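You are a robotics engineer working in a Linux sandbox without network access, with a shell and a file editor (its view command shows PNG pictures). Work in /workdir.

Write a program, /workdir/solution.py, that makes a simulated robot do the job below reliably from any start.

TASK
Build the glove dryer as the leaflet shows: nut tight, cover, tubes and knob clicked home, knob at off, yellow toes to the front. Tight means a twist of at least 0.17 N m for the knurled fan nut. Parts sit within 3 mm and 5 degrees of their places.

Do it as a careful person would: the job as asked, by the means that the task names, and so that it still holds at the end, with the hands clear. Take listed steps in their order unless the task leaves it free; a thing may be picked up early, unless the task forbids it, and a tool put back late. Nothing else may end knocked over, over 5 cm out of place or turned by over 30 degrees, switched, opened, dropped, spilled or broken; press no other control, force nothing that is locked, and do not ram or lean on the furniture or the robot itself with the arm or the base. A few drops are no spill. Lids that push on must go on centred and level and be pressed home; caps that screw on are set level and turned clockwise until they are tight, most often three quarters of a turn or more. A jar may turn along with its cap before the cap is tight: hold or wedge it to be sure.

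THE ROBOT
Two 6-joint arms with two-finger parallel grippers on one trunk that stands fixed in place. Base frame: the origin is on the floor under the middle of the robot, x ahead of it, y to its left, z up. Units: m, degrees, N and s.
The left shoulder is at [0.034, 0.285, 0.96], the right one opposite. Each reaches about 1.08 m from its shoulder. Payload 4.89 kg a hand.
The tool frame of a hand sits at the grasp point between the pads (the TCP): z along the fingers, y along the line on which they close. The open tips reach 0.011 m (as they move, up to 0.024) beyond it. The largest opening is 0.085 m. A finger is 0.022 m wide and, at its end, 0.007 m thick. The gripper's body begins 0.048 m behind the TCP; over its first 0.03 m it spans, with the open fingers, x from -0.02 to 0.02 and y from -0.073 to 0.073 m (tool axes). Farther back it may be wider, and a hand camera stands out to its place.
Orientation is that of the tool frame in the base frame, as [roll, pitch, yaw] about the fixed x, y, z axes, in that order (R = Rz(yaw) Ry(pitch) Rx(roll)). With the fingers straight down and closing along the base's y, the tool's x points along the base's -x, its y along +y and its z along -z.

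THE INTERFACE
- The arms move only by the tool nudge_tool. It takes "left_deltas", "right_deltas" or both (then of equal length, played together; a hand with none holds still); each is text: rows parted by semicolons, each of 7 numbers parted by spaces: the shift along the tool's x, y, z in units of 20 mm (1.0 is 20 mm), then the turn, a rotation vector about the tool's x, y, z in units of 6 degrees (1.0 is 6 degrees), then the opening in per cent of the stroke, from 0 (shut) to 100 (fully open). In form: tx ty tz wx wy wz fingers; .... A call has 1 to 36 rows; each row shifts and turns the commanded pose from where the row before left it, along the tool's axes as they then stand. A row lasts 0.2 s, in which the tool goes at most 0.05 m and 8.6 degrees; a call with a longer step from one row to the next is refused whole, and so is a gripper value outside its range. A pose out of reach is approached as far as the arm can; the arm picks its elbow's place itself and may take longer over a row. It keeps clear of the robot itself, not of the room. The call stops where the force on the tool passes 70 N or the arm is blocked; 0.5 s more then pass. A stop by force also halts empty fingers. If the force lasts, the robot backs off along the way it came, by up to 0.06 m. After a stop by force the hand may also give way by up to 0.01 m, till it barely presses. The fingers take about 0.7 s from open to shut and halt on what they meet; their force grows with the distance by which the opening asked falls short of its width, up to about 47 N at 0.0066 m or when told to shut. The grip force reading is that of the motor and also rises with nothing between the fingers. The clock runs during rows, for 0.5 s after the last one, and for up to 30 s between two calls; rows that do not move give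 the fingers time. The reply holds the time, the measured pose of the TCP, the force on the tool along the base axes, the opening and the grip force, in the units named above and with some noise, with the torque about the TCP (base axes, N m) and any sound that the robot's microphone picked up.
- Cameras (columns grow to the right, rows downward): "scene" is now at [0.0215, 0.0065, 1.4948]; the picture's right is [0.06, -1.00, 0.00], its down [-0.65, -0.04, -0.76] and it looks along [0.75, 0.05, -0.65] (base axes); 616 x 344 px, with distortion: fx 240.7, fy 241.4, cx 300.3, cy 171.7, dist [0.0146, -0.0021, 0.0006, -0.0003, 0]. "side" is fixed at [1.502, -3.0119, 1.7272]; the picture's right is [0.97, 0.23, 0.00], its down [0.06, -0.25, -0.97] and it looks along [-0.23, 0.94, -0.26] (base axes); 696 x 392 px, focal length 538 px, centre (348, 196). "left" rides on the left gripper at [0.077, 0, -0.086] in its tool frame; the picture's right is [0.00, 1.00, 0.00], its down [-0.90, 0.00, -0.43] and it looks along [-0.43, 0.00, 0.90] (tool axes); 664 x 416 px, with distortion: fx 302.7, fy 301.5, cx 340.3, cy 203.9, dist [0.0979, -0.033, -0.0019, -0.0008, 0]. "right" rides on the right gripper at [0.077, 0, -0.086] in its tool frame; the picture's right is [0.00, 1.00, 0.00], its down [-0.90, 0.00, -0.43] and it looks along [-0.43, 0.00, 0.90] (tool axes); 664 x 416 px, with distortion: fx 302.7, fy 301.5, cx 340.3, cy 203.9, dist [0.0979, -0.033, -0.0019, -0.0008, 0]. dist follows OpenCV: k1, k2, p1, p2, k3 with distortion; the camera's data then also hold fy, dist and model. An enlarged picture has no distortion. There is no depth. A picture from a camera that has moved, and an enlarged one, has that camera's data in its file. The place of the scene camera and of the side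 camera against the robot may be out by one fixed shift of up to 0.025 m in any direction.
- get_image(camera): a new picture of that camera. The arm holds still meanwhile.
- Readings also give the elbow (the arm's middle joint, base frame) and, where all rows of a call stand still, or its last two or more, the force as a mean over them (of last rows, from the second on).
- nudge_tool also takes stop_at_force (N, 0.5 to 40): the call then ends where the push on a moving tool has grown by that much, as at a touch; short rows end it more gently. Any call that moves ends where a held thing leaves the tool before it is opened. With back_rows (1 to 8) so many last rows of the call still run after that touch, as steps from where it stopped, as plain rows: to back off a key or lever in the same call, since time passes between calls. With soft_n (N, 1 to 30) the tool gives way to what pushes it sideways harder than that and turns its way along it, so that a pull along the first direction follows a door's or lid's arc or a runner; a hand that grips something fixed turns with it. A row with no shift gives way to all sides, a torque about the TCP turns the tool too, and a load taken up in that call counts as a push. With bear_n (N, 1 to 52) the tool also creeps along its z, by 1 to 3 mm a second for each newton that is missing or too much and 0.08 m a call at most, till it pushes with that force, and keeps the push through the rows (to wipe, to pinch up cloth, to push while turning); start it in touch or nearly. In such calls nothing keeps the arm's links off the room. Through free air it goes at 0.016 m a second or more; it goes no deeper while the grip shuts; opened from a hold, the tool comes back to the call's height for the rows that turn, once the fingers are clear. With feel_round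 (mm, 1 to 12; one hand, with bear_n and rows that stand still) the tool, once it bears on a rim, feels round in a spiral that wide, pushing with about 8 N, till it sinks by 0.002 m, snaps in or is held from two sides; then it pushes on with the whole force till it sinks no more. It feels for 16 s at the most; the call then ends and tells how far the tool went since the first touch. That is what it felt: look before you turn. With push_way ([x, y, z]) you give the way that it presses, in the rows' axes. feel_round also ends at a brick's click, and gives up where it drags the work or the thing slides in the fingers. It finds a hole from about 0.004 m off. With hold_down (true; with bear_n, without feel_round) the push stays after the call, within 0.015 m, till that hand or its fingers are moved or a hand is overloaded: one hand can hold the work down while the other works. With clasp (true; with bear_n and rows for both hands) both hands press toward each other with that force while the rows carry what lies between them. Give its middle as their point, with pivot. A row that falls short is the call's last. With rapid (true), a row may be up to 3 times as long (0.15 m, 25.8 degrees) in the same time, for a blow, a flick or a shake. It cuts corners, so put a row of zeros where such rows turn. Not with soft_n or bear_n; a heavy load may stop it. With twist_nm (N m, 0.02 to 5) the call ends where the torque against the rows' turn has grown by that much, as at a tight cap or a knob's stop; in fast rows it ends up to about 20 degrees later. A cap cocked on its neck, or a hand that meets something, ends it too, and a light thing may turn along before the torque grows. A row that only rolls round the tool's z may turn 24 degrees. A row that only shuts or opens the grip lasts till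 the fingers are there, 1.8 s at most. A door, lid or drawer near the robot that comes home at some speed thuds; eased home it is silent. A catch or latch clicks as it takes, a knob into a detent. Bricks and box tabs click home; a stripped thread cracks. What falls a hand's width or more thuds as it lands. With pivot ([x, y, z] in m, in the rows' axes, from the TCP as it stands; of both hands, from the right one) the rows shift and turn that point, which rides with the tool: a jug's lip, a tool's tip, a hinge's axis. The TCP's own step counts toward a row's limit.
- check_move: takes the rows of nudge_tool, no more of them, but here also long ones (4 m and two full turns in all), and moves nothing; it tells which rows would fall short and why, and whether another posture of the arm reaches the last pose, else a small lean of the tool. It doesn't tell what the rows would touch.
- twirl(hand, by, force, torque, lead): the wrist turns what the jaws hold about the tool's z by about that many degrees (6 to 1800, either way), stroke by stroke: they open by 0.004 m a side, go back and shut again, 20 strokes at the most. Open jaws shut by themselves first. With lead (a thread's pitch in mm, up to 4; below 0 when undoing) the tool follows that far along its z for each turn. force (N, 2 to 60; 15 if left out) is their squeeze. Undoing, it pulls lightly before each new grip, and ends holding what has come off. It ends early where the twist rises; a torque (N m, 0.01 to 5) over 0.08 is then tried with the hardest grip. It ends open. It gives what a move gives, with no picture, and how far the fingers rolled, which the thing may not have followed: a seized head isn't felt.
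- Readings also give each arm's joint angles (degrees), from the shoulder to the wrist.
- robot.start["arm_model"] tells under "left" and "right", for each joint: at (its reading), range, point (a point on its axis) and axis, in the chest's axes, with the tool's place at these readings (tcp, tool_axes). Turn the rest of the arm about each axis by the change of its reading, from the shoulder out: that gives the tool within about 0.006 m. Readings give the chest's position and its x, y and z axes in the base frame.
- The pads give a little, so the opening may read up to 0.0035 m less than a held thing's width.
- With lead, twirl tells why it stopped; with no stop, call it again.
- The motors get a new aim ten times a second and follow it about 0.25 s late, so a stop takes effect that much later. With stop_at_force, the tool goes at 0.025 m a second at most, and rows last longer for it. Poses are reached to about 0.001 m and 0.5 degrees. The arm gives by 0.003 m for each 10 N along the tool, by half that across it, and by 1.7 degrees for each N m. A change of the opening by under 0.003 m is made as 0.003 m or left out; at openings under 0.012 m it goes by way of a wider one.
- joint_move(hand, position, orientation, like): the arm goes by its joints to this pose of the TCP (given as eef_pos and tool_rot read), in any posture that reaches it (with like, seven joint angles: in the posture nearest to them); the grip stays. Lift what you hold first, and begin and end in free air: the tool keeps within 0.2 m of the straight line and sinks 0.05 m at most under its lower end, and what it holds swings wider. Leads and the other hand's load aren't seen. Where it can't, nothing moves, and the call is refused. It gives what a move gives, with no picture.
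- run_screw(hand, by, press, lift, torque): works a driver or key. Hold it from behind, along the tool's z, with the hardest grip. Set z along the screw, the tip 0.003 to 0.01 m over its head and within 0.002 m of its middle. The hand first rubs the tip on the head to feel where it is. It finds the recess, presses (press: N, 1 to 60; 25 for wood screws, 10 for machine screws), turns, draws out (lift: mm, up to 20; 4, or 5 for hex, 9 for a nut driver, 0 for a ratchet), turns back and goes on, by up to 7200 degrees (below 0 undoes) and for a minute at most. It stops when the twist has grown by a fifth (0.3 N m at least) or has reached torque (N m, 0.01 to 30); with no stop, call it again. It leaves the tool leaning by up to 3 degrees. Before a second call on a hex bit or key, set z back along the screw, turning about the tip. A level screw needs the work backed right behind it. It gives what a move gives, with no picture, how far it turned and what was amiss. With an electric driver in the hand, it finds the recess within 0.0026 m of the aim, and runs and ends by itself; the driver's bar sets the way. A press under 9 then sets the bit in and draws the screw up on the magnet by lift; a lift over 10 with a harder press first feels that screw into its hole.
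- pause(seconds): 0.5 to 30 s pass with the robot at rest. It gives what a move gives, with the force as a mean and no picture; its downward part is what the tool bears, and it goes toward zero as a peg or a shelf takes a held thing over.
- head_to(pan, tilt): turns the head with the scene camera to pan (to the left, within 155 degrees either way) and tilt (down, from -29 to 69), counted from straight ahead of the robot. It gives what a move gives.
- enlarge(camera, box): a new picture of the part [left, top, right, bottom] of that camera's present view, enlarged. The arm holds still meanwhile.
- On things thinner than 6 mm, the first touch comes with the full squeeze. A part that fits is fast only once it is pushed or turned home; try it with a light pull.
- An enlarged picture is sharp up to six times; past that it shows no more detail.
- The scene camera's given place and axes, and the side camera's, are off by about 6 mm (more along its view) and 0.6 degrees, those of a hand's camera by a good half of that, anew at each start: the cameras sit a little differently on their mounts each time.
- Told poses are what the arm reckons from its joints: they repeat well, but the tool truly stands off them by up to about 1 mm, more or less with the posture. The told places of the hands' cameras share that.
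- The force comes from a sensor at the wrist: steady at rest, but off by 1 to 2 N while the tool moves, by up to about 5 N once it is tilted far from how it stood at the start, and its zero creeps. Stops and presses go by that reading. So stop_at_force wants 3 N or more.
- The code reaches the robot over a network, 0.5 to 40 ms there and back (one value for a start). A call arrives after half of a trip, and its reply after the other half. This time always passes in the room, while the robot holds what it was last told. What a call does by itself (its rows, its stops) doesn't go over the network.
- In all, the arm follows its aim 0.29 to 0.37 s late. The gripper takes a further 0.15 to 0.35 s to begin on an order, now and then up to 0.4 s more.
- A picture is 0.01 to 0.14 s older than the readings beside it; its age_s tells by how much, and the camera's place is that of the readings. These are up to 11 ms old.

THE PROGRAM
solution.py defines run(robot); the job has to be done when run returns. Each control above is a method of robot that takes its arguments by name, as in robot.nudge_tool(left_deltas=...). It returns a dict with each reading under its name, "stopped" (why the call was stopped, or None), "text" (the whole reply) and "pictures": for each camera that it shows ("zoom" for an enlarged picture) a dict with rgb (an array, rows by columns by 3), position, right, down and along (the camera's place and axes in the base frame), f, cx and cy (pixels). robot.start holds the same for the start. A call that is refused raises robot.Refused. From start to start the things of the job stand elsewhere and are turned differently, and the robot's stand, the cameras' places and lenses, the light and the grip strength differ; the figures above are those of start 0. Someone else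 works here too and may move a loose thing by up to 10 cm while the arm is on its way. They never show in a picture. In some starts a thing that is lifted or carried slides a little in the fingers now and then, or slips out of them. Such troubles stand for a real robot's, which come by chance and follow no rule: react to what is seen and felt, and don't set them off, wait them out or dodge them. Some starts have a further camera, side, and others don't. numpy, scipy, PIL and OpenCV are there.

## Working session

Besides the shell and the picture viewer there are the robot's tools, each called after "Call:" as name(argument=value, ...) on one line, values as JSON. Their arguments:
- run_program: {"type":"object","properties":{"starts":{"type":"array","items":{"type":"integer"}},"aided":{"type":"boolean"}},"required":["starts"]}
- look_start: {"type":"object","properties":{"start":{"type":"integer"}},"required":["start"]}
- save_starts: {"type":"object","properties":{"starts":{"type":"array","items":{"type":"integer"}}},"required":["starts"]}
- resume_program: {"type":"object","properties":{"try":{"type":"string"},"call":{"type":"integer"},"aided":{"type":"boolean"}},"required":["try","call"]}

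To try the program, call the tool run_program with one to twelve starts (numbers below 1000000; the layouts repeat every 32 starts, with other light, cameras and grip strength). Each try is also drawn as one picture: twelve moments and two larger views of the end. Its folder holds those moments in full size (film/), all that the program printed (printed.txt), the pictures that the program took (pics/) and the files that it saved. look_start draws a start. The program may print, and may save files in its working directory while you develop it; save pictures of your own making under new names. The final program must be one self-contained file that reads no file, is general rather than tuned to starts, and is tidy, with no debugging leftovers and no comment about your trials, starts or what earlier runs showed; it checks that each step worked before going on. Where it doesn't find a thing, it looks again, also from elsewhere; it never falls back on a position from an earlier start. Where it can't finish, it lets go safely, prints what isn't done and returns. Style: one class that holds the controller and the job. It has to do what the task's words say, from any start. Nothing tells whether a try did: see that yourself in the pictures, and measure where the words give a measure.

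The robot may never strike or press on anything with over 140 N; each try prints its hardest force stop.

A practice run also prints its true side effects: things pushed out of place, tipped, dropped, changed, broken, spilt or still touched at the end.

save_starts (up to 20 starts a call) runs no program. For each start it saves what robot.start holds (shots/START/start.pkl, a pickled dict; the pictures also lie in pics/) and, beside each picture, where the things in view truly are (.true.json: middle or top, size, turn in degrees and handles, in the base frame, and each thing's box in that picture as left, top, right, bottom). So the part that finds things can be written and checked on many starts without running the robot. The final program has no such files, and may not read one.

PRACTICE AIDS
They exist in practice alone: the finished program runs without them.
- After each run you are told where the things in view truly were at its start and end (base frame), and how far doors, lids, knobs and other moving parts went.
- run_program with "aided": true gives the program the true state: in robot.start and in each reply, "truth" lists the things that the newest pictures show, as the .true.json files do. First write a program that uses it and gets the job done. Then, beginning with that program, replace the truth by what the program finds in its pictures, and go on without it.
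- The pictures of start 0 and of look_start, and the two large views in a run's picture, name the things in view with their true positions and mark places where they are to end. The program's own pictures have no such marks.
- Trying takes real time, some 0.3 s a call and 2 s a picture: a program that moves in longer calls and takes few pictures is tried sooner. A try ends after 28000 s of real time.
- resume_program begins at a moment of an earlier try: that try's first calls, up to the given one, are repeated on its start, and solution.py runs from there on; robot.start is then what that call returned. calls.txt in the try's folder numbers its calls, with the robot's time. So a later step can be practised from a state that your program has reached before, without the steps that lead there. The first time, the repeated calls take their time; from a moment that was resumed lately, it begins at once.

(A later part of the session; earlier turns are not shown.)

```bash
cd /workdir; cat src/e_*.py
```

```text
# --------------------------------------------------------------------------------------
# Planning grips and routes. A scene has the map of the table and the lumps that stand on it.
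# --------------------------------------------------------------------------------------

CLUTTER_HEIGHT, LEAFLET_HEIGHT, LEAFLET_LEAN = 0.065, 0.31, 0.2
ARM_RADIUS, MOVE_COST = 0.058, 2.5


def room_at(scene, points, radii=0.0):
    """The room between balls and the things on the table. Unknown clutter never quite rules a place out."""
    height = points[..., 2] - scene.table.height
    leaflet = np.maximum(cell_values(scene.table.leaflet, points) + LEAFLET_LEAN * height, height - LEAFLET_HEIGHT)
    clutter = np.maximum(cell_values(scene.table.clutter, points), height - CLUTTER_HEIGHT)
    known = np.minimum(distance_to(scene.lumps, points), leaflet)
    return np.minimum(known - radii, np.maximum(clutter - radii, 3 * MM))


def clearances(scene, tools, chains, balls):
    """For each tool pose the room left round the finger ends, and round the rest of the hand and arm."""
    forearm = [share * chains[:, 0] + (1 - share) * chains[:, 1] for share in (0.2, 0.4, 0.7)]
    centres = np.concatenate([apply(tools, balls[..., :3]), chains, np.stack(forearm, 1)], 1)
    # Up on the dryer the arm needs more room, as it sags when it presses a part home.
    arm = ARM_RADIUS + 0.025 * ramp(tools[:, 2, 3] - scene.table.height, 0.03, 0.07)
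    radii = np.concatenate([np.broadcast_to(balls[..., 3], (len(tools), balls.shape[-2])), np.tile(arm[:, None], 7)], 1)
    over_table = centres[..., 2] - radii - scene.table.height
    # The finger ends may come closer to what is under them than to what is beside them.
    centres[:, :FINGER_BALLS, 2] += 5 * MM
    room = room_at(scene, centres, radii)
    fingers = np.where(over_table[:, :FINGER_BALLS] > 0.5 * MM, room[:, :FINGER_BALLS], 0)
    return fingers.min(1), np.minimum(room, over_table)[:, FINGER_BALLS:].min(1)


def shortfall(values, enough, scale):
    return (np.maximum(enough - values, 0) / scale) ** 2


def tool_costs(scene, hand, tools, holds, lift, slack=0.0):
    """How awkward it is to come to each tool pose with its grip and to lift from there.

    The cost is infinite where the arm does not reach, or where the hand lacks more room than slack.
    """
    backs = np.reshape([(0, grip.clear / 2, grip.clear, grip.back) for grip in holds], (-1, 4)).T
    stations = np.concatenate([[shift(0, 0, lift) @ tools], tools @ shift(0, 0, -backs)])
    joints, usable, chains = solve_arm(hand, stations)
    costs, usable = np.full(len(tools), np.inf), np.flatnonzero(usable[:-1].all(0))
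    if len(usable):
        balls, joints = np.stack([holds[k].balls for k in usable]), joints[0, usable]
        fingers, body = np.min([clearances(scene, at[usable], chain[usable], balls)
                                for at, chain in zip(stations, chains)], 0)
        elbow, bend, roll = joints[:, 2], np.abs(joints[:, 4] - 90), np.abs(joints[:, 5])
        cost = (((180 - lean(tools[usable])) / 35) ** 2 + shortfall(elbow, 28, 12) + shortfall(elbow, 12, 3)
                + 0.001 * roll + shortfall(-roll, -150, 25) + shortfall(-bend, -45, 15)
                + shortfall(fingers, 7 * MM, 2.5 * MM) + shortfall(body, 18 * MM, 7 * MM))
        costs[usable] = np.where((fingers + slack > 1.5 * MM) & (body + slack > 2 * MM), cost, np.inf)
    return costs


def grip_costs(scene, hand, part_kind, holds, poses, lift, as_it_is=False):
    """For each pose of a part and each grip: how awkward it is, and which of the part's spins suits it best."""
    alike = poses[:, None] @ part_kind.spins[:1 if as_it_is else None]
    grip_poses = np.stack([grip.pose for grip in holds])
    jaws_slope, fingers_slope = (alike[..., 2, :3] @ grip_poses[:, :3, axis].T for axis in (1, 2))
    costs = np.full(jaws_slope.shape, np.inf)
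    sensible = np.argwhere((np.abs(jaws_slope) < (0.9 if as_it_is else 0.4)) & (fingers_slope < -0.15))
    for first in range(0, len(sensible), 2000):
        pose, spin, grip = sensible[first:first + 2000].T
        tools = alike[pose, spin] @ grip_poses[grip]
        costs[pose, spin, grip] = tool_costs(scene, hand, tools, [holds[k] for k in grip], lift)
        # A flat part is hard to locate from a camera that sees it edge-on.
        if part_kind.mesh.centre[2] < 10 * MM:
            costs[pose, spin, grip] += shortfall(tools[:, 2, :3] @ CAMERA_MOUNT[:3, 3], 0.06, 0.03)
    return costs.min(1), costs.argmin(1)


def options(scene, part_kind, poses, lift=0.014, holds=None):
    """grip_costs for these holds or all of a kind's grips, with the left hand and then with the right one."""
    holds = holds or part_kind.grips
    both = [grip_costs(scene, hand, part_kind, holds, poses, lift) for hand in HANDS]
    costs, spins = (np.concatenate(halves, 1) for halves in zip(*both))
    return Record(poses=poses, costs=costs + [grip.penalty for grip in holds * 2], spins=spins)


def pick_cost(scene, part_kind, pose):
    return options(scene, part_kind, pose[None]).costs.min()


def best_hold(scene, part_kind, holds, poses, lift):
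    """The hand and grip that suit a part best at all of these poses, and its first pose spun to suit; or None."""
    found = options(scene, part_kind, np.stack(poses), lift, holds)
    choice = np.argmin(found.costs.sum(0))
    if np.isinf(found.costs[:, choice]).any():
        return None
    return HANDS[choice // len(holds)], holds[choice % len(holds)], poses[0] @ part_kind.spins[found.spins[0, choice]]


def site_options(scene, place, base):
    found = options(scene, place.kind, (base @ place.pose)[None], place.travel + 5 * MM)
    if place.kind is NUT:
        found.costs[:, [lean(grip.pose) < 177 for grip in NUT.grips * 2]] = np.inf
    return found


def rest_like(part_kind, pose):
    """The way to rest that a part has at this pose."""
    return rest_on(part_kind.mesh, shift(*-pose[:3, 3]) @ pose, 360)


def resting_places(scene, part_kind, rest, count):
    """Poses in that rest on free spots of the table that both arms reach as well as may be."""
    points = grid_points(scene.table.height + 0.01)[::4, ::4].reshape(-1, 3)
    room = np.minimum(room_at(scene, points), cell_values(scene.table.edge, points))
    room -= norm(apply(rest.pose, part_kind.mesh.corners)[:, :2]).max()
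    farther = np.maximum(*(norm((points - shoulder_of(hand))[:, :2]) for hand in HANDS))
    worth = np.where(room > 0.012, 3 * np.minimum(room, 0.06) - np.maximum(farther, 0.78), -np.inf)
    spots = []
    while len(spots) < count and np.isfinite(worth.max()):
        spots.append(shift(*points[np.argmax(worth), :2], scene.table.height))
        worth[norm(points - spots[-1][:3, 3]) < 0.07] = -np.inf
    turns = turn("z", np.arange(0, rest.period or 1, 30))
    return (np.reshape(spots, (-1, 1, 4, 4)) @ turns @ rest.pose).reshape(-1, 4, 4)


def plan_move(scene, part, place, base, by_way_of_table=False):
    """The first move on the easiest way to bring a part to its place: straight there, or to a new grip."""
    part_kind = part.kind
    states = [options(scene, part_kind, part.pose[None], part.lift), site_options(scene, place, base)]
    least = states[0].costs.min() + states[1].costs.min() + MOVE_COST
    move = first_move(part_kind, states, by_way_of_table)
    for rest, count in zip(part_kind.rests[:3], (6, 3, 3)):
        detour = MOVE_COST * (1 if rest is part_kind.rests[0] else 1.8)
        if move.cost > least + detour and abs(lean(rest.pose) - 180) > 1:
            states.append(options(scene, part_kind, resting_places(scene, part_kind, rest, count)))
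            move = first_move(part_kind, states, by_way_of_table)
    move.part, move.place = part, place if move.final else None
    return move


def first_move(part_kind, states, by_way_of_table):
    """The first link of the cheapest chain of grips that leads from the first state to the second."""
    poses, costs, spins = map(np.concatenate, zip(*((state.poses, state.costs, state.spins) for state in states)))
    shared = costs[:, np.isfinite(costs).sum(0) > 1]
    links = np.array([(row + shared).min(1, initial=np.inf) for row in shared]) + MOVE_COST
    links[:, 0] = np.inf
    if by_way_of_table:
        links[0, 1] = np.inf
    to_go = np.where(np.arange(len(costs)) == 1, 0, np.inf)
    for _ in range(3):
        to_go = np.minimum(to_go, (links + to_go).min(1))
    target = np.argmin(links[0] + to_go)
    choice = np.argmin(costs[0] + costs[target])
    hand, grip = divmod(choice, len(part_kind.grips))
    start, end = (poses[state] @ part_kind.spins[spins[state, choice]] for state in (0, target))
    cost = links[0, target] + to_go[target]
    return Record(cost=cost, effort=costs[0, choice] if np.isfinite(cost) else cost, hand=HANDS[hand],
                  grip=part_kind.grips[grip], start=start, end=end, final=target == 1)


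def lattice(*axes):
    return np.array(list(itertools.product(*axes)), float)


def pinches(part, hand, near=None):
    """Grips by the finger ends on any two opposite sides of a part, also askew, as far as that hand reaches.

    They are sought coarsely all round, or finely near one of them.
    """
    mesh, found = part.kind.mesh, []
    points, normals = surface_points(mesh, np.arange(len(mesh.areas)), 2500)
    middle = apply(part.pose, [mesh.centre])[0]
    if near:
        ways = near.way + lattice((-7, 0, 7), (-3, -1, 2), (-9, 0, 9))
        grid = near.tip + lattice(range(-6, 7, 3), range(-4, 5, 2)) * MM
    else:
        ways = lattice(range(-45, 31, 15), range(25, 56, 5), (0, 167, 193))
        grid = lattice(range(-60, 61, 6), range(-60, 25, 4)) * MM
    for yaw, tilt, roll in ways:
        frame = shift(*middle) @ hand_down(heading(middle - shoulder_of(hand)) + yaw, tilt) @ turn("z", roll)
        tips = grid[solve_arm(hand, frame @ shift(grid[:, 0], 0, grid[:, 1] - 25 * MM))[1]]
        frame = inverse(part.pose) @ frame
        x, y, z = apply(inverse(frame), points).T
        for tip_x, tip_z in tips:
            between = np.flatnonzero((np.abs(x - tip_x) < 8 * MM) & (np.abs(z - tip_z + 18 * MM) < 15 * MM))
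            if len(between) < 25:
                continue
            low, high = y[between].min(), y[between].max()
            first, second = (between[np.abs(y[between] - end) < 1.2 * MM] for end in (low, high))
            inward, outward = -unit(normals[first].mean(0)), unit(normals[second].mean(0))
            across = unit(inward + outward)
            taper, skew = np.degrees(np.arccos(np.clip([inward @ outward, across @ frame[:3, 1]], -1, 1)))
            if taper < 35 and skew < 33 and high - low < STROKE - 12 * MM:
                width = min((points[second].mean(0) - points[first].mean(0)) @ across, high - low)
                penalty = 3 + (skew / 20) ** 2 + (taper / 15) ** 2 + shortfall(len(between), 120, 60)
                found.append(Record(pose=frame @ shift(tip_x, (low + high) / 2, tip_z - finger_reach(width)),
                                    width=width, opening=min(round(high - low + PLAY + skew / 3 * MM, 3), STROKE),
                                    squeeze=part.kind.grips[0].squeeze, penalty=penalty,
                                    way=(yaw, tilt, roll), tip=(tip_x, tip_z)))
    return [grip for grip in found if clears_part(fitted(grip, mesh), part.kind.lumps)]


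def pinch_costs(scene, part, hand, holds, slack=0.0):
    tools = part.pose @ np.reshape([grip.pose for grip in holds], (-1, 4, 4))
    return tool_costs(scene, hand, tools, holds, part.lift, slack) + [grip.penalty for grip in holds]


def good_pinches(scene, part, hand):
    """The finely sought pinches round those that nearly or really fit into the scene."""
    holds, seeds = pinches(part, hand), {}
    costs = pinch_costs(scene, part, hand, holds, 6 * MM)
    for k in np.argsort(costs)[:np.isfinite(costs).sum()]:
        seeds.setdefault(holds[k].way, holds[k])
    return [grip for seed in list(seeds.values())[:4] for grip in [seed, *pinches(part, hand, seed)]]


def plan_fetch(scene, part):
    """A move that brings a part which is too far away for a proper grip to a nearer spot of the table."""
    ends, best = resting_places(scene, part.kind, rest_like(part.kind, part.pose), 4), Record(cost=np.inf)
    for hand in HANDS:
        holds = good_pinches(scene, part, hand)
        efforts = pinch_costs(scene, part, hand, holds)
        for k in np.argsort(efforts)[:5]:
            setting_down = tool_costs(scene, hand, ends @ holds[k].pose, [holds[k]] * len(ends), part.lift)
            costs = efforts[k] + setting_down + 2 * MOVE_COST
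            if costs.min(initial=np.inf) < best.cost:
                best = Record(cost=costs.min(), effort=efforts[k], hand=hand, grip=holds[k], part=part,
                              start=part.pose, end=ends[np.argmin(costs)], place=None)
    return best


def plan_slide(table, dryer, parts, part):
    """Two shifts of the dryer along its sides after which a part that it screens can be fetched; none if in vain."""
    points = np.concatenate([apply(other.pose, other.kind.mesh.corners) for other in parts])
    others = [entry for other in parts if other is not part for entry in lumps_at(other.pose, other.kind.lumps)]
    gap, best, least = min(distance_to(dryer.lumps[:1], points).min() - 1 * MM, 8 * MM), [], 17.0

    def is_clear(legs):
        path = np.cumsum(np.repeat(legs, 16, 0) / 16, 0)
        return distance_to(dryer.lumps[:1], points - path[:, None]).min() > gap

    for x, y in sorted(lattice(*[np.arange(-4, 5) * 0.04] * 2), key=norm)[1:]:
        along, across = x * dryer.pose[:3, 0], y * dryer.pose[:3, 1]
        end, cost = shift(*along + across), 10 * (abs(x) + abs(y))
        corners = apply(end @ dryer.pose, BASE.mesh.corners)
        clear = [legs for legs in ([along, across], [across, along]) if is_clear(legs)]
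        if (clear and cost + 3 + 2 * MOVE_COST < least
                and min(cell_values(table.edge, corners).min(), cell_values(table.leaflet, corners).min()) > 0):
            cost += plan_fetch(Record(table=table, lumps=others + lumps_at(end, dryer.lumps)), part).cost
            if cost < least:
                best, least = clear[0], cost
    return best


def raised(hand, pose, height, pull=0.0):
    """The pose lifted to that height and drawn toward the shoulder, by more if the reach calls for it."""
    inward = unit((shoulder_of(hand) - pose[:3, 3])[:2])
    pulls = pull + np.arange(0, 0.3, 0.004)
    poses = shift(pulls * inward[0], pulls * inward[1], max(height - pose[2, 3], 0)) @ pose
    return poses[np.argmax(solve_arm(hand, poses)[0][:, 2] > 12)]


def fall_risk(table, feet):
    """The chance that a part ends on the floor if it slips while its foot is at these points."""
    inland, height = cell_values(table.edge, feet) + 0.03, np.maximum(feet[..., 2] - table.height, 0)
    return 0.5 * np.exp(np.minimum(-2 * inland / (height + 0.02), 0.7))


def leg_length(hand, starts, ends):
    """How far the hand's outer parts travel between poses."""
    turns = np.abs(solve_arm(hand, starts)[0] - solve_arm(hand, ends)[0])[..., 3:].sum(-1)
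    return norm((ends - starts)[..., :3, 3]) + 0.08 * np.radians(turns)


def plan_route(scene, hand, start, goal, opening, cargo):
    """Poses to pass from start to goal, and the least room on the way.

    cargo are points of a held part, which is carried low and well inside the table's edges.
    A route leads over a pose above its start, one on the way and one above its goal.
    """
    balls, table, laden = hand_balls(opening), scene.table, len(cargo) > 0
    heights = table.height + np.array([0.03, 0.055, 0.085, 0.12, 0.17, 0.22, 0.28, 0.34, 0.42][0 if laden else 5:])

    def feet(tools):
        points = apply(tools, cargo if laden else np.zeros((1, 3)))
        return np.concatenate([points[..., :2].mean(-2), points[..., 2:].min(-2)], -1)

    def room_of(tools):
        _, usable, chains = solve_arm(hand, tools)
        room = np.minimum(*clearances(scene, tools, chains, balls))
        if laden:
            room = np.min([room, room_at(scene, apply(tools, cargo)).min(1), feet(tools)[:, 2] - table.height], 0)
        return np.where(usable | (norm((tools[:, None] - [start, goal])[..., :3, 3]).min(1) < 1e-4), room, -1.0)

    def above(pose):
        poses = [raised(hand, pose, height + pose[2, 3] - feet(pose)[2], pull)
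                 for height in heights for pull in (0, 0.07, 0.2)]
        return np.unique([pose] + poses, axis=0)

    def plain_costs(starts, ends):
        shares, length = np.linspace(0.05, 0.95, 10)[:, None, None, None], leg_length(hand, starts[:, None], ends)
        risk = fall_risk(table, (1 - shares) * feet(starts)[:, None] + shares * feet(ends)).mean(0)
        return (length + 0.05 * (length > 1e-6)) * (1 + 30 * laden * risk)

    layers = [start[None], above(start), above(start), above(goal), goal[None]]
    if laden:
        spots = grid_points(0)[::20, ::20][table.edge[::20, ::20] > 0.06]
        turned = blend(hand, start, goal, np.array([0, 0.5, 1]))
        waypoints = shift(*spots.T)[:, None, None] @ shift(0, 0, heights[:5])[:, None]
        poses = (waypoints @ shift(*-feet(turned).T) @ turned).reshape(-1, 4, 4)
        layers[2] = np.concatenate([layers[2], poses[room_of(poses) > 0.025]])
    costs, rooms = [plain_costs(*pair) for pair in zip(layers, layers[1:])], {}
    end_rooms = room_of(np.stack([start, goal]))
    # A leg is only checked for room once it is part of the route that seems best.
    while True:
        totals = costs[0].T[:, :, None] + costs[1][:, :, None] + costs[2] + costs[3][:, 0]
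        picks = (0, *np.unravel_index(np.argmin(totals), totals.shape), 0)
        legs = [(k, picks[k], picks[k + 1]) for k in range(4) if costs[k][picks[k], picks[k + 1]] > 1e-6]
        unchecked = [leg for leg in legs if leg not in rooms]
        if not unchecked:
            return Record(cost=totals.min(), vias=[layers[k + 1][j] for k, _, j in legs[:-1]],
                          room=min((rooms[leg] for leg in legs), default=0.0))
        k, i, j = unchecked[0]
        ends = layers[k][i], layers[k + 1][j]
        tools = blend(hand, *ends, np.linspace(0, 1, 2 + int(leg_length(hand, *ends) / 0.015)))
        room = room_of(tools)
        wanted = np.minimum(0.03, (end_rooms + 0.25 * norm((tools[:, None] - [start, goal])[..., :3, 3])).min(1))
        rooms[k, i, j] = (room - np.minimum(wanted, 0)).min()
        costs[k][i, j] += 0.2 * min(shortfall(room, wanted - 1 * MM, 5 * MM).max(), 200) + 50 * (rooms[k, i, j] < 0)


def outer_points(part_kind, pose):
    """A few points that span a part, for keeping it clear while it is carried."""
    ways = turn("z", np.arange(0, 360, 45))[:, :3, 0]
    points = []
    for place, (half_x, half_y, half_z, rounding) in lumps_at(pose, part_kind.lumps):
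        round_about = np.sign(ways.round(3)) * [half_x - rounding, half_y - rounding, 0] + rounding * ways
        points += [apply(place, round_about + [0, 0, z]) for z in np.linspace(-half_z, half_z, 2 + int(half_z / 0.025))]
    return np.concatenate(points)
```

```bash
cd /workdir; sed -n 1,390p src/f_*.py
```

```text
# --------------------------------------------------------------------------------------
# The controller and the job
# --------------------------------------------------------------------------------------

# Stations of the left hand (x, y, yaw, tilt) for looking over the table; the right one mirrors them.
SURVEY = [(0.50, 0.14, -15, 0), (0.66, 0.14, 20, 0), (0.78, 0.14, -20, 5), (0.83, 0.16, 0, 22),
          (0.83, 0.38, -20, 18), (0.74, 0.40, 20, 0), (0.62, 0.40, -25, 0), (0.48, 0.38, 15, 0)]
SURVEY_HEIGHT = 1.12
PARKED = shift(0.42, -0.45, SURVEY_HEIGHT) @ hand_down()
THREAD_LENGTH, NUT_TORQUE = 5.4 * MM, 0.26
SIDEWAYS_GIVE = 0.25 * MM
PACE, CARRYING_PACE = 0.045, 0.025


class Setback(Exception):
    """Something went wrong that another try may put right."""


class Lost(Setback):
    """A thing is not where it was believed to be."""


class Stuck(Exception):
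    """The job cannot be finished."""


class GloveDryer:
    """Builds the glove dryer with two arms and their hand cameras."""

    def __init__(self, robot):
        self.robot = robot
        self.readings = robot.start
        self.aim = {hand: self.tool(hand) for hand in HANDS}
        self.opening = {hand: STROKE for hand in HANDS}
        self.steps = leaflet_steps()
        self.places = [place for step in self.steps for place in step]
        self.mounts = self.base = self.table = self.load = self.worked_on = None
        self.built = BASE.mesh
        self.parts, self.doubted = [], []
        self.sweeps, self.up_to_date = 0, False
        self.cover = next(place for place in self.places if place.kind is COVER)
        self.slides = [np.zeros(3)]

    # ----- What stands where -----------------------------------------------------------

    def open_places(self):
        return [place for place in self.places if not place.filled]

    def dryer(self, filled=(), empty=None):
        """The base with what is built onto it; its lumps take further places as filled, or one as empty."""
        lumps = lumps_at(self.base, BASE.lumps)
        for place in [place for place in self.places if place.filled and place is not empty] + list(filled):
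            lumps += lumps_at(self.base @ place.pose, place.kind.lumps)
        return Record(pose=self.base, mesh=self.built, lumps=lumps)

    def scene(self, *without, **places):
        """What stands on the table, leaving out some loose parts."""
        lumps = self.dryer(**places).lumps
        for part in self.parts:
            if not any(part is other for other in without):
                lumps += lumps_at(part.pose, part.kind.lumps)
        return Record(table=self.table, lumps=lumps)

    def forget(self, part):
        self.parts = [other for other in self.parts if other is not part]

    def set_filled(self, place, filled):
        place.filled = filled
        skins = [moved(other.pose, other.kind.mesh.skin) for other in self.places if other.filled]
        self.built = solid(BASE.mesh.skin, *skins)

    # ----- The arms --------------------------------------------------------------------

    def call(self, control, **arguments):
        try:
            reply = getattr(self.robot, control)(**arguments)
        except self.robot.Refused as refusal:
            raise Setback(f"the robot refuses: {refusal}") from None
        if "left_eef_pos" in reply:
            self.readings = reply
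        if self.worked_on and any(line.startswith("heard") and "snap" in line for line in reply["text"].splitlines()):
            self.worked_on.fast = True
        return reply

    def tool(self, hand):
        pose = shift(*self.readings[hand + "_eef_pos"])
        pose[:3, :3] = Rotation.from_euler("xyz", self.readings[hand + "_tool_rot"], degrees=True).as_matrix()
        return pose

    def width(self, hand):
        return self.readings[hand + "_grip_width"]

    def force(self, hand):
        return np.array(self.readings[hand + "_contact_force"])

    def nudge(self, rows, **options):
        """Play rows of shifts (m) and turns (degrees) for one hand or both; tells why they were stopped."""
        for hand, steps in rows.items():
            fingers = np.full(len(steps), 100 * self.opening[hand] / STROKE)
            table = np.c_[np.array(steps) / ([0.02] * 3 + [6] * 3), fingers]
            options[hand + "_deltas"] = ";".join(" ".join(f"{value:.5f}" for value in row) for row in table)
        return self.call("nudge_tool", **options)["stopped"] or ""

    def rows_to(self, goals, pace):
        """For each hand equally many rows that lead to its goal, none of them too long."""
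        count = max(1, int(max(norm((goal - self.aim[hand])[:3, 3]) for hand, goal in goals.items()) / pace))
        while True:
            rows = {}
            for hand, goal in goals.items():
                path = blend(hand, self.aim[hand], goal, np.linspace(0, 1, count + 1))
                rows[hand] = np.array([untwist(step) for step in inverse(path[:-1]) @ path[1:]])
            steps = np.concatenate(list(rows.values()))
            excess = max(norm(steps[:, :3]).max() / pace, norm(steps[:, 3:]).max() / 8.2)
            if excess <= 1:
                return rows
            count = max(count + 1, int(count * excess))

    def move(self, goals, pace=PACE, guard=None):
        """Move straight to the goals, by pace metres a row. With a guard (N), tells whether a touch ended it."""
        for _ in range(4):
            rows, stop = self.rows_to(goals, pace), ""
            for first in range(0, len(next(iter(rows.values()))), 36):
                stop = stop or self.nudge({hand: steps[first:first + 36] for hand, steps in rows.items()},
                                          **({"stop_at_force": guard} if guard else {}))
            misses = {hand: untwist(inverse(goal) @ self.tool(hand)) for hand, goal in goals.items()}
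            astray = any(norm(miss[:3]) > 2 * MM or norm(miss[3:]) > 1.5 for miss in misses.values())
            for hand, goal in goals.items():
                self.aim[hand] = self.tool(hand) if stop or astray else goal @ twist(0.3 * misses[hand])
            self.mind_load()
            if "left the tool" in stop:
                continue
            if stop and not guard:
                raise Lost("the arm met something")
            if stop or not astray or (guard and abs(self.force(hand)[2]) > guard / 2):
                return bool(stop) or astray
        if any(norm(miss[:3]) > 6 * MM for miss in misses.values()):
            raise Setback("the arm does not get to where it is sent")
        return False

    def mind_load(self):
        """Notice a load that has left the fingers. A soft one may hardly be felt, so the camera has the last word."""
        load = self.load
        if not load or (self.width(load.hand) > 4 * MM and self.readings[load.hand + "_grasp_force"] > 0.6):
            return
        if self.width(load.hand) > 4 * MM:
            view = self.look(load.hand)
            result = find_in_hand(load.kind, view.tool @ load.pose, view)
            if result.match > 0.4 or result.score > 0.25:
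                return
        self.load = None
        raise Lost(f"the {load.kind.name} slipped out of the fingers")

    def set_fingers(self, hand, opening):
        self.opening[hand] = opening
        for _ in range(3):
            if not self.nudge({hand: np.zeros((3, 6))}):
                return
            self.aim[hand] = self.tool(hand)

    def bear(self, hand, force, aside=(0, 0), rows=5, **options):
        """Press straight down with this force, wherever the tool points, shifting so far to the side."""
        to_tool, steps = self.tool(hand)[:3, :3].T, np.zeros((rows, 6))
        steps[0, :3] = to_tool @ [*aside, 0]
        stop = self.nudge({hand: steps}, bear_n=force, push_way=(to_tool @ -UP).tolist(), **options)
        self.aim[hand] = self.tool(hand)
        if "on something outside" in stop:
            raise Setback("the arm met something")

    def press(self, hand, most, at_rest):
        """Press harder and harder, up to that force or a click, giving way to the side; then ease off."""
        for force in np.linspace(most, 0, 1 + int(np.ceil(most / 8)))[-2::-1]:
            if not self.worked_on.fast:
                self.bear(hand, float(force), np.clip(self.force(hand) - at_rest, -6, 6)[:2] * SIDEWAYS_GIVE)
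        if most > 8:
            self.bear(hand, 3, rows=6)

    def pull_to(self, hand, goal):
        """Move gently to a pose; tells whether the hand and its load came free."""
        for _ in range(3):
            if not self.move({hand: goal}, 3.5 * MM, guard=8):
                return True
            if self.force(hand)[2] < -7:
                break
        return False

    def travel(self, hand, goal, guard=None):
        """Go to a pose by a route that keeps the arm and its load clear of everything known."""
        cargo, pace = (outer_points(self.load.kind, self.load.pose), CARRYING_PACE) if self.load else ([], PACE)
        route = plan_route(self.scene(), hand, self.aim[hand], goal, self.opening[hand], cargo)
        if route.room < -2 * MM:
            raise Setback("there is no free way for the arm")
        for pose in route.vias:
            if not np.allclose(pose, self.aim[hand], atol=4 * MM) and not np.allclose(pose, goal):
                self.move({hand: pose}, pace)
        return self.move({hand: goal}, pace, guard)

    def park(self, hand):
        parked = as_right_arm(hand, PARKED)
        if norm((self.aim[hand] - parked)[:3, 3]) > 0.1:
            self.travel(hand, parked)

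    def make_way_for(self, hand):
        self.park(HANDS[1 - HANDS.index(hand)])

    # ----- Looking ---------------------------------------------------------------------

    def look(self, hand, box=(0, 0, 1, 1)):
        """A view through a hand's camera, free of distortion; box is in shares of the whole picture."""
        size = self.robot.start["pictures"][hand]["rgb"].shape[1::-1]
        reply = self.call("enlarge", camera=hand, box=np.rint(np.tile(size, 2) * box).astype(int).tolist())
        view = make_view(reply["pictures"]["zoom"], hand, self.tool(hand), self.width(hand))
        if self.mounts:
            view.pose = view.told @ self.mounts[hand]
        return view

    def look_at_mark(self, view, pose):
        """A much enlarged view of the mark on the knob, which this view shows at that pose."""
        middle = np.clip(project(view, apply(inverse(view.pose) @ pose, [KNOB_MARK.centre]))[0] / view.size, 0.1, 0.9)
        return self.look(view.hand, np.r_[middle - 0.1, middle + 0.1])

    def look_at_place(self, hand, place):
        place.views = [self.look(hand)]
        place.close_up = self.look_at_mark(place.views[0], self.base @ place.pose) if place.kind is KNOB else None

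    def sweep(self):
        """Views of the whole table. Each sweep takes them from somewhat other places than the last."""
        if self.table:
            for hand in HANDS:
                self.park(hand)
        aside, swing = [(0, 0), (0.04, 14), (-0.03, -14)][self.sweeps % 3]
        self.sweeps += 1
        self.opening, views = {hand: STROKE for hand in HANDS}, []
        for x, y, yaw, tilt in SURVEY:
            station = raised("left", shift(x, y + aside, SURVEY_HEIGHT) @ hand_down(yaw + swing, tilt), 0)
            self.move({"left": station, "right": as_right_arm("left", station)})
            views += [self.look(hand, box) for hand in HANDS for box in ((0, 0, 0.6, 0.6), (0.4, 0, 1, 0.6))]
        return views

    def survey(self):
        """Find the base, every part that is not yet built in, and the free room on the table."""
        for _ in range(3):
            if self.take_stock(self.sweep()):
                break
        if not self.mounts:
            raise Stuck("the dryer's base is nowhere to be seen")
        self.up_to_date = True

    def take_stock(self, views):
        """Tells whether these views show everything that is needed."""
        if not self.refit_base(views):
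            base = find_base(views, self.built)
            if not base:
                return False
            self.base = base.pose
        if not self.mounts:
            self.table = map_table(views, self.base[2, 3], self.dryer().lumps, None)
            base_views, pad_views = (left + right for left, right in zip(*map(self.view_base, HANDS)))
            base_views += best_views(views, BASE.mesh, self.base, 8)
            self.base, self.mounts = calibrate(base_views, pad_views, self.base)
            for view in views:
                view.pose = view.told @ self.mounts[view.hand]
        self.parts = find_parts(views, self.open_places(), self.dryer(), self.parts, self.doubted, self.sweeps > 1)
        self.table = map_table(views, self.base[2, 3], self.scene().lumps, self.table)
        for place in self.places:
            if place.filled and not place.checked:
                place.views, place.close_up = best_views(views, place.kind.mesh, self.base @ place.pose, 6), None
        return len(self.parts) == len(self.open_places())

    def view_base(self, hand):
        """Views of the base from well above the parts, with the camera turned several ways, and views of the pads."""
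        self.make_way_for(hand)
        middle = self.base[:3, 3] + [0, 0, 0.07]
        ahead = heading(middle - shoulder_of(hand))
        views, pad_views = [], []
        for swing, steepest, roll in ((0, 10, -60), (-30, 30, 0), (25, 48, 20), (0, 10, 70)):
            for tilt in range(steepest, 70, 5):
                camera = shift(*middle) @ hand_down(ahead + swing, tilt) @ turn("z", 90 + roll) @ shift(0, 0, -0.33)
                pose = camera @ turn("x", -14) @ inverse(CAMERA_MOUNT)
                if (pose[2, 3] > self.base[2, 3] + 0.21 and solve_arm(hand, pose)[1]
                        and not plan_route(self.scene(), hand, self.aim[hand], pose, STROKE, []).vias):
                    self.move({hand: pose})
                    views.append(self.look(hand, (0.22, 0.02, 0.81, 0.61)))
                    if len(pad_views) < 2:
                        pad_views.append(self.look(hand, (0.21, 0.4, 0.81, 1)))
                    break
        return views, pad_views or [self.look(hand, (0.21, 0.4, 0.81, 1))]

    def refit_base(self, views, hiding=()):
        """Correct the base's pose; tells whether that agrees with the views. A single one need not show the base."""
        if self.base is None:
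            return False
        views = best_views(views, BASE.mesh, self.base, 8) if len(views) > 1 else views
        for spread, steps in (([2, 2, 0, 0, 0, 0.5, 0], (2, 1, 1)), ([15, 15, 0, 0, 0, 4, 0], (8, 8, 4, 4, 2, 1))):
            result = locate(self.built, self.base, views, spread, steps, hiding, count=500)
            if result.seen <= 30:
                return len(views) == 1
            if result.support > 0.33:
                self.base = result.pose
                return True
        return False

    def look_at_part(self, hand, part):
        """Correct a loose part's pose from close by."""
        views = [self.look(hand)]
        pose = turn_to_mark(part.pose, views) if part.kind is KNOB else part.pose
        for starts in ([pose], nearby(pose)):
            result = best_fit(part.kind.mesh, starts, views, doubt_about(part), hiding=[(self.built, self.base)])
            if result.score > 0.42:
                break
        if result.score < 0.3 and result.support < 0.45:
            self.forget(part)
            self.doubted.append(part)
            raise Lost(f"the {part.kind.name} is not where it was seen")
        part.pose = result.pose
        if part.kind is KNOB and lean(part.pose) < 10:
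            part.pose = trim_to_mark(part.pose, self.look_at_mark(views[0], part.pose), [(self.built, self.base)])

    # ----- Handling one part -------------------------------------------------------------

    def stand_off(self, hand, grip, pose):
        """Bring the open hand to where it views a part, ready for that grip."""
        self.make_way_for(hand)
        self.opening[hand] = grip.opening
        self.travel(hand, raised(hand, pose @ grip.pose @ shift(0, 0, -grip.back), 0))

    def close_on(self, hand, grip, part_kind, pose):
        """Go in from the stand-off and take hold of a part."""
        goal = pose @ grip.pose
        self.move({hand: goal @ shift(0, 0, -grip.clear)})
        if self.move({hand: goal}, 5 * MM, guard=6) and norm((self.tool(hand) - goal)[:3, 3]) > 2.5 * MM:
            raise Lost(f"the fingers met something at the {part_kind.name}")
        for _ in range(3):
            self.set_fingers(hand, grip.squeeze)
            if grip.width - 6 * MM < self.width(hand) < max(grip.width, grip.opening - PLAY) + 3 * MM:
                break
            self.set_fingers(hand, grip.opening)
        else:
            raise Lost(f"the fingers did not close on the {part_kind.name} as they should")
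        miss = (inverse(self.tool(hand)) @ goal)[:3, 3]
        self.load = Record(kind=part_kind, hand=hand, grip=grip, origin=pose,
                           pose=shift(miss[0], 0, miss[2]) @ inverse(grip.pose))

    def pick(self, move):
        """Look at a part from close by, take it and lift it free. One that will not lift off its place is built in."""
        hand, grip, part = move.hand, move.grip, move.part
        part.pose = move.start
        self.stand_off(hand, grip, part.pose)
        self.look_at_part(hand, part)
        goal = part.pose @ grip.pose
        if (norm(untwist(inverse(self.aim[hand]) @ goal)[3:]) > 20
                or np.isinf(tool_costs(self.scene(part), hand, goal[None], [grip], part.lift, 2.5 * MM)[0])):
            raise Setback(f"the {part.kind.name} lies otherwise than it seemed")
        self.close_on(hand, grip, part.kind, part.pose)
        self.forget(part)
        if not self.pull_to(hand, shift(0, 0, part.lift) @ goal):
            for place in self.open_places():
                if place.kind is part.kind and norm((self.base @ place.pose - part.pose)[:2, 3]) < 6 * MM:
                    self.set_filled(place, True)
                    place.fast = self.tighten(hand) if part.kind is NUT else bool(part.kind.presses)
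            self.let_go()
            raise Lost(f"the {part.kind.name} does not come free")

    def bring_over(self, end, height):
        """Carry the load to that height over the pose end, and see there how it sits in the fingers."""
        load = self.load
        goal = end @ inverse(load.pose)
        self.travel(load.hand, raised(load.hand, goal, goal[2, 3] + height))
        view = self.look(load.hand)
        result = find_in_hand(load.kind, view.tool @ load.pose, view)
        load.seen = result.score > 0.25 or result.match > 0.8
        if result.score > 0.3:
            load.pose = inverse(view.tool) @ result.pose
        return view

    def present_grip(self):
        return fitted(Record(pose=inverse(self.load.pose), opening=self.load.grip.opening), self.load.kind.mesh)

    def tool_for(self, end, lift):
        """The tool's pose that puts the load, as it now sits in the fingers, at this pose or a like one; or None."""
        load, grip = self.load, self.present_grip()
        for as_it_is in (True, False):
            costs, spins = grip_costs(self.scene(), load.hand, load.kind, [grip], end[None], lift, as_it_is)
            if np.isfinite(costs[0, 0]):
                return end @ load.kind.spins[spins[0, 0]] @ grip.pose
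        return None

    def let_go(self):
        """Open the fingers and draw back to the stand-off. Returns the pose at which the load is left."""
```

```bash
cd /workdir; sed -n 391,750p src/f_*.py
```

```text
        hand, grip, self.load = self.load.hand, self.present_grip(), None
        tool = self.tool(hand)
        self.set_fingers(hand, grip.opening)
        self.aim[hand], stand_off = self.tool(hand), tool @ shift(0, 0, -grip.back)
        if not np.allclose(raised(hand, stand_off, 0), stand_off):
            self.move({hand: tool @ shift(0, 0, -grip.clear)}, 0.012)
        self.move({hand: raised(hand, stand_off, 0)}, 0.012)
        return tool @ inverse(grip.pose)

    def set_down(self, end):
        """Put the load on the table, to take it anew from there."""
        load, hand, part_kind = self.load, self.load.hand, self.load.kind
        self.bring_over(end, 0.045)
        goal = self.tool_for(end, 0.008)
        if goal is None:
            goal, load.pose, load.seen = end @ load.grip.pose, inverse(load.grip.pose), False
        end = goal @ load.pose
        if not (self.travel(hand, shift(0, 0, 0.008) @ goal, guard=6)
                or self.move({hand: shift(0, 0, -0.004) @ goal}, 1.2 * MM, guard=3.5)
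                or self.move({hand: shift(0, 0, -0.018) @ goal}, 1.2 * MM, guard=3)):
            load.seen = False
            raise Setback(f"the {part_kind.name} does not meet the table")
        as_planned = (load.seen and abs((self.tool(hand) - goal)[2, 3]) < 4 * MM
                      and load.grip.opening < load.grip.width + PLAY + 3 * MM)
        end[:2, 3] = self.let_go()[:2, 3]
        self.parts.append(loose(part_kind, end, 0 if part_kind.two_ended or lean(end) < 1 else 6))
        if not as_planned:
            self.up_to_date = False
            self.park(hand)
            self.parts.pop()

    def install(self, place, end):
        """Put the load in its place and seat it."""
        hand, part_kind, on_base = self.load.hand, place.kind, inverse(self.base) @ end
        self.worked_on = place
        for _ in range(3):
            view = self.bring_over(self.base @ on_base, place.travel + 0.035)
            if not self.refit_base([view], [(part_kind.mesh, view.tool @ self.load.pose)]):
                raise Lost("the base is not where it was")
            goal = self.tool_for(self.base @ on_base, place.travel + 0.004)
            if goal is None or not self.load.seen:
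                raise Setback(f"the {part_kind.name} sits awkwardly in the fingers")
            on_base = inverse(self.base) @ goal @ self.load.pose
            free_at = goal[2, 3] + place.travel + 0.012
            if self.insert(place, goal) or not self.pull_to(hand, raised(hand, self.aim[hand], free_at)):
                break
        else:
            raise Setback(f"the {part_kind.name} does not go in")
        self.set_filled(place, True)
        self.let_go()
        self.look_at_place(hand, place)
        place.mends = 0

    def insert(self, place, goal):
        """Lower the load to the goal, feeling for the way in where it catches; tells whether it went in."""
        hand, part_kind = self.load.hand, place.kind
        rests_at = THREAD_LENGTH if part_kind is NUT else 0
        in_by = place.travel - 3 * MM if part_kind is CARTRIDGE else rests_at + (3.2 if part_kind is NUT else 5) * MM

        def is_in():
            return place.fast or self.tool(hand)[2, 3] - goal[2, 3] < in_by

        place.felt_home = False
        if self.travel(hand, shift(0, 0, place.travel + 0.004) @ goal, guard=6):
            return False
        at_rest = self.force(hand)
        self.move({hand: shift(0, 0, rests_at - 2 * MM) @ goal}, 1.6 * MM, guard=4)
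        for _ in range(2):
            if not is_in():
                self.bear(hand, 10, rows=3, feel_round=4)
        if not is_in():
            return False
        self.press(hand, part_kind.push, at_rest)
        place.felt_home = part_kind.push <= 10 and self.tool(hand)[2, 3] - goal[2, 3] < 2.5 * MM
        if part_kind is not NUT:
            return True
        # The nut looks much the same either way up, but upside down it slides past the thread.
        if self.tool(hand)[2, 3] - goal[2, 3] < THREAD_LENGTH / 2:
            load, over = self.load, flip(NUT_HEIGHT)
            load.pose, load.origin = load.pose @ over, load.origin @ over
            load.grip = flipped([load.grip], NUT_HEIGHT)[0]
            raise Setback("the fan nut is upside down")
        place.fast = self.tighten(hand)
        return place.fast

    def tighten(self, hand):
        """Run the nut down its thread until it resists with more than the twist asked for; else undo it."""
        top, stop = self.tool(hand)[2, 3], ""
        for _ in range(4):
            stop = stop or self.call("twirl", hand=hand, by=900, force=20, torque=NUT_TORQUE, lead=1.0)["stopped"] or ""
            self.aim[hand], self.opening[hand] = self.tool(hand), self.width(hand)
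        if "rose to the torque" in stop and top - self.tool(hand)[2, 3] > 2 * MM:
            return True
        self.mind_load()
        for _ in range(2):
            stop = self.call("twirl", hand=hand, by=-1500, force=30, lead=-1.0)["stopped"]
            self.aim[hand] = self.tool(hand)
            if stop:
                break
        self.set_fingers(hand, 0)
        return False

    # ----- Making sure that a part is home -------------------------------------------------

    def secure(self, place):
        """Judge a part at its place by its newest views; if it is not home, push it, turn it or take it as loose."""
        part_kind, views, place.views = place.kind, place.views, []
        if not views:
            raise Lost(f"the {part_kind.name} has to be looked at again")
        self.worked_on = place
        self.set_filled(place, False)
        self.refit_base(views, [(part_kind.mesh, self.base @ place.pose)])
        found = find_at_place(place, self.dryer(), views, place.close_up)
        if found.score < 0.25 and (part_kind is KNOB or not place.fast):
            self.set_filled(place, place.fast)
            raise Lost(f"the {part_kind.name} is not seen at its place")
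        if not place.fast and (found.beside > 3.5 * MM or found.leans > 6 or place.mends > 2 or part_kind is NUT):
            self.parts.append(loose(part_kind, found.pose, 2, place.travel + 0.012))
            raise Setback(f"the {part_kind.name} does not sit right")
        self.set_filled(place, True)
        # One view tells less about a part's height than the hand has felt, and little about a glove nozzle's heading.
        if len(views) == 1:
            may_turn, may_rise = 6 if part_kind is GLOVE else 2.2, 12 if place.felt_home else 3
        else:
            may_turn, may_rise = 4.2 if part_kind is KNOB else 3.3, 3.5
        leeway = min(place.mends, 2)
        if part_kind.presses and not place.fast:
            self.press_home(place, found.above)
        elif abs(found.turned) > may_turn + leeway or (not place.fast and found.above > (may_rise + leeway / 2) * MM):
            self.adjust(place, found)
        else:
            place.checked = True

    def press_home(self, place, above):
        """Press on a part's top with the finger tips until it clicks."""
        place.mends += 1
        hold = best_hold(self.scene(empty=place), place.kind, place.kind.presses, [self.base @ place.pose], 0.02)
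        if not hold:
            raise Lost(f"the {place.kind.name} cannot be pressed home")
        hand, grip, pose = hold
        goal = pose @ grip.pose
        self.make_way_for(hand)
        self.set_fingers(hand, grip.width)
        self.travel(hand, raised(hand, goal, goal[2, 3] + max(above, 0) + 0.014))
        at_rest = self.force(hand)
        self.move({hand: shift(0, 0, -4 * MM) @ goal}, 2 * MM, guard=4)
        self.press(hand, 51, at_rest)
        self.move({hand: shift(0, 0, 0.01) @ self.aim[hand]}, 4 * MM)
        self.opening[hand] = 0.05
        self.move({hand: raised(hand, self.aim[hand] @ shift(0, 0, -0.04), 0)}, 0.012)
        self.look_at_place(hand, place)

    def adjust(self, place, found):
        """Take hold of a part where it sits, turn it toward its proper heading and push it down."""
        place.mends += 1
        part_kind, axis = place.kind, self.base @ place.pose
        pose, by = axis @ shift(0, 0, max(found.above, 0)) @ turn("z", found.turned), -np.clip(found.turned, -40, 40)
        hold = best_hold(self.scene(empty=place), part_kind, part_kind.grips, [pose, pose @ turn("z", by)], 0)
        if not hold:
            raise Lost(f"the {part_kind.name} cannot be put right")
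        hand, grip, pose = hold
        self.stand_off(hand, grip, pose)
        self.close_on(hand, grip, part_kind, pose)
        self.load.origin = None
        at_rest = self.force(hand)
        self.move({hand: axis @ turn("z", by) @ inverse(axis) @ self.aim[hand]}, 1 * MM, guard=10)
        if not place.fast:
            self.press(hand, min(37, 2 * part_kind.push), at_rest)
        self.let_go()
        self.look_at_place(hand, place)

    # ----- The job -----------------------------------------------------------------------

    def most_hemmed_in(self, places):
        """Of the open places, the one that would be hardest to get at once the others are filled."""
        def loss(place):
            now, later = (site_options(self.scene(filled=filled), place, self.base).costs.min()
                          for filled in ([], [other for other in places if other is not place]))
            return min(later, 50) - 0.9 * min(now, 50)

        return max(places, key=loss) if len(places) > 1 else places[0]

    def move_aside(self, part):
        """The best move that brings a part to a handier spot of the table."""
        place = next(place for place in self.open_places() if place.kind is part.kind)
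        move = plan_move(self.scene(part), part, place, self.base, by_way_of_table=True)
        return move if move.effort < 6 else min(move, plan_fetch(self.scene(part), part), key=lambda move: move.cost)

    def clearing_move(self, part, place=None):
        """The best move that takes away another part which keeps the hands from this one or from its place."""
        holds = {hand: pinches(part, hand) for hand in HANDS}

        def barred(*without):
            scene = self.scene(part, *without)
            efforts = [pinch_costs(scene, part, hand, holds[hand]).min(initial=np.inf) for hand in HANDS]
            return np.isinf(min(pick_cost(scene, part.kind, part.pose), *efforts)
                            + (site_options(scene, place, self.base).costs.min() if place else 0))

        in_the_way = [] if barred(*self.parts) else self.parts
        for other in in_the_way:
            fewer = [third for third in in_the_way if third is not other]
            in_the_way = in_the_way if barred(*fewer) else fewer
        return min(map(self.move_aside, in_the_way), key=lambda move: move.cost, default=Record(cost=np.inf))

    def rescue_move(self, parts):
        """A move that helps to fetch a part which would be hard to get at once the dryer has grown, or None."""
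        for part in parts:
            last = max(k for k, place in enumerate(self.places) if place.kind is part.kind)
            grown = Record(table=self.table, lumps=self.dryer(self.places[:last]).lumps)
            later = pick_cost(grown, part.kind, part.pose)
            if later > 4.5 and later >= pick_cost(self.scene(part), part.kind, part.pose) + 2.5:
                move = self.move_aside(part)
                if np.isfinite(move.cost) and move.effort + pick_cost(grown, part.kind, move.end) < later - 2:
                    return move
                move = self.clearing_move(part) if np.isinf(later) else Record(cost=np.inf)
                if np.isfinite(move.cost):
                    return move
        return None

    def next_move(self, step):
        """The move that best serves to fill one more place of this step."""
        place = self.most_hemmed_in([place for place in step if not place.filled])
        parts = [part for part in self.parts if part.kind is place.kind]
        if not parts:
            raise Lost(f"no {place.kind.name} is in sight")
        best = min((plan_move(self.scene(part), part, place, self.base) for part in parts), key=lambda move: move.cost)
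        if np.isfinite(best.cost):
            return best.place and self.rescue_move(part for part in self.parts if part is not best.part) or best
        for part in parts:
            move = self.clearing_move(part, place)
            if np.isinf(move.cost) and np.isinf(pick_cost(self.scene(part), part.kind, part.pose)):
                move = self.move_aside(part)
            if np.isfinite(move.cost):
                return move
        for part in parts:
            self.forget(part)
        raise Lost(f"no {place.kind.name} can be brought to its place")

    def needed_slide(self, step):
        """Shifts of the dryer that bring a part within reach which it screens; in the last check, the one back."""
        if step is self.places:
            return [-sum(self.slides)] if norm(sum(self.slides)) > 0.02 else []
        alone = self.scene(*self.parts)
        for part in self.parts if self.cover.fast and len(self.slides) < 6 else ():
            if np.isinf(pick_cost(alone, part.kind, part.pose)) and np.isinf(plan_fetch(alone, part).cost):
                legs = plan_slide(self.table, self.dryer(), self.parts, part)
                if legs:
                    return legs
        return []

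    def slide_dryer(self, legs):
        """Take the dryer by its cover and slide it over the table."""
        hold = best_hold(self.scene(empty=self.cover), COVER, COVER.grips, [self.base @ self.cover.pose], 0)
        if not hold:
            raise Lost("the dryer cannot be taken hold of")
        hand, grip, pose = hold
        self.stand_off(hand, grip, pose)
        if not self.refit_base([self.look(hand)]):
            raise Lost("the base is not where it was")
        pose[:3, 3] = (self.base @ self.cover.pose)[:3, 3]
        self.close_on(hand, grip, COVER, pose)
        self.load.origin, self.up_to_date = None, False
        for leg in legs:
            start = self.tool(hand)
            blocked = self.move({hand: shift(*leg) @ self.aim[hand]}, 4 * MM, guard=35)
            self.slides.append((self.tool(hand) - start)[:3, 3] * [1, 1, 0])
            self.base = shift(*self.slides[-1]) @ self.base
            if blocked:
                raise Lost("the dryer does not slide")
        self.let_go()

    def carry_out(self, move):
        """Make a move; a grip with which it fails is less favoured from then on."""
        try:
            self.pick(move)
            if move.place:
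                self.install(move.place, move.end)
            else:
                self.set_down(move.end)
        except Setback:
            move.grip.penalty += 0.7
            raise

    def free_hands(self):
        """After a setback: draw the hands away from what they are near, and put the load on the table."""
        if self.load:
            load, hand, origin = self.load, self.load.hand, self.load.origin
            above = raised(hand, self.aim[hand], min(self.aim[hand][2, 3] + 0.03, SURVEY_HEIGHT))
            if origin is not None and self.pull_to(hand, above):
                elsewhere = resting_places(self.scene(), load.kind, rest_like(load.kind, origin), 5)
                ends = np.concatenate([[origin], elsewhere])
                costs = tool_costs(self.scene(), hand, ends @ load.grip.pose, [load.grip] * len(ends), 0.008)
                self.set_down(ends[np.argmin(costs + 5 * (np.arange(len(ends)) == 0))])
            else:
                self.let_go()
            return
        for hand in HANDS:
            if self.aim[hand][2, 3] < SURVEY_HEIGHT - 0.06:
                self.move({hand: raised(hand, self.aim[hand] @ shift(0, 0, -0.05), 0)}, 0.012, guard=15)

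    def do_step(self, step):
        """Fill and check the places of one step, getting over setbacks on the way."""
        setbacks, tidy = 0, True
        for _ in range(20 + 10 * len(step)):
            if all(place.checked for place in step):
                return
            try:
                if not tidy:
                    self.free_hands()
                    tidy = True
                if not self.up_to_date:
                    self.survey()
                unchecked = [place for place in self.places if place.filled and not place.checked]
                legs = self.needed_slide(step) if step is self.places or not unchecked else []
                if legs:
                    self.slide_dryer(legs)
                elif unchecked:
                    self.secure(unchecked[0])
                else:
                    self.carry_out(self.next_move(step))
            except Setback as trouble:
                print("trying again, as", trouble)
                setbacks, tidy = setbacks + 1, False
                self.up_to_date &= not isinstance(trouble, Lost)
                if setbacks > 6 + len(step):
                    break
        raise Stuck("too many tries have failed")

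    def withdraw(self):
        """Leave the hands empty and clear of the work."""
        for _ in range(3):
            try:
                if self.load:
                    self.free_hands()
                for hand in HANDS if self.table else ():
                    self.park(hand)
                return
            except Setback as trouble:
                print("withdrawing:", trouble)

    def build(self):
        """Do the leaflet's steps in their order, check the whole, and leave the hands clear."""
        try:
            for step in self.steps:
                self.do_step(step)
            # What a later step may have brushed against is checked once more.
            for place in self.places:
                place.checked, place.mends = place.kind not in (KNOB, CARTRIDGE, GLOVE, BOOT), 0
            self.up_to_date = False
            self.do_step(self.places)
            print("the glove dryer is built")
        except Stuck as reason:
            not_done = [place.kind.name for place in self.places if not place.checked]
            print(f"stopped, as {reason}; not done:", ", ".join(not_done))
        finally:
            self.withdraw()


def run(robot):
    GloveDryer(robot).build()
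```

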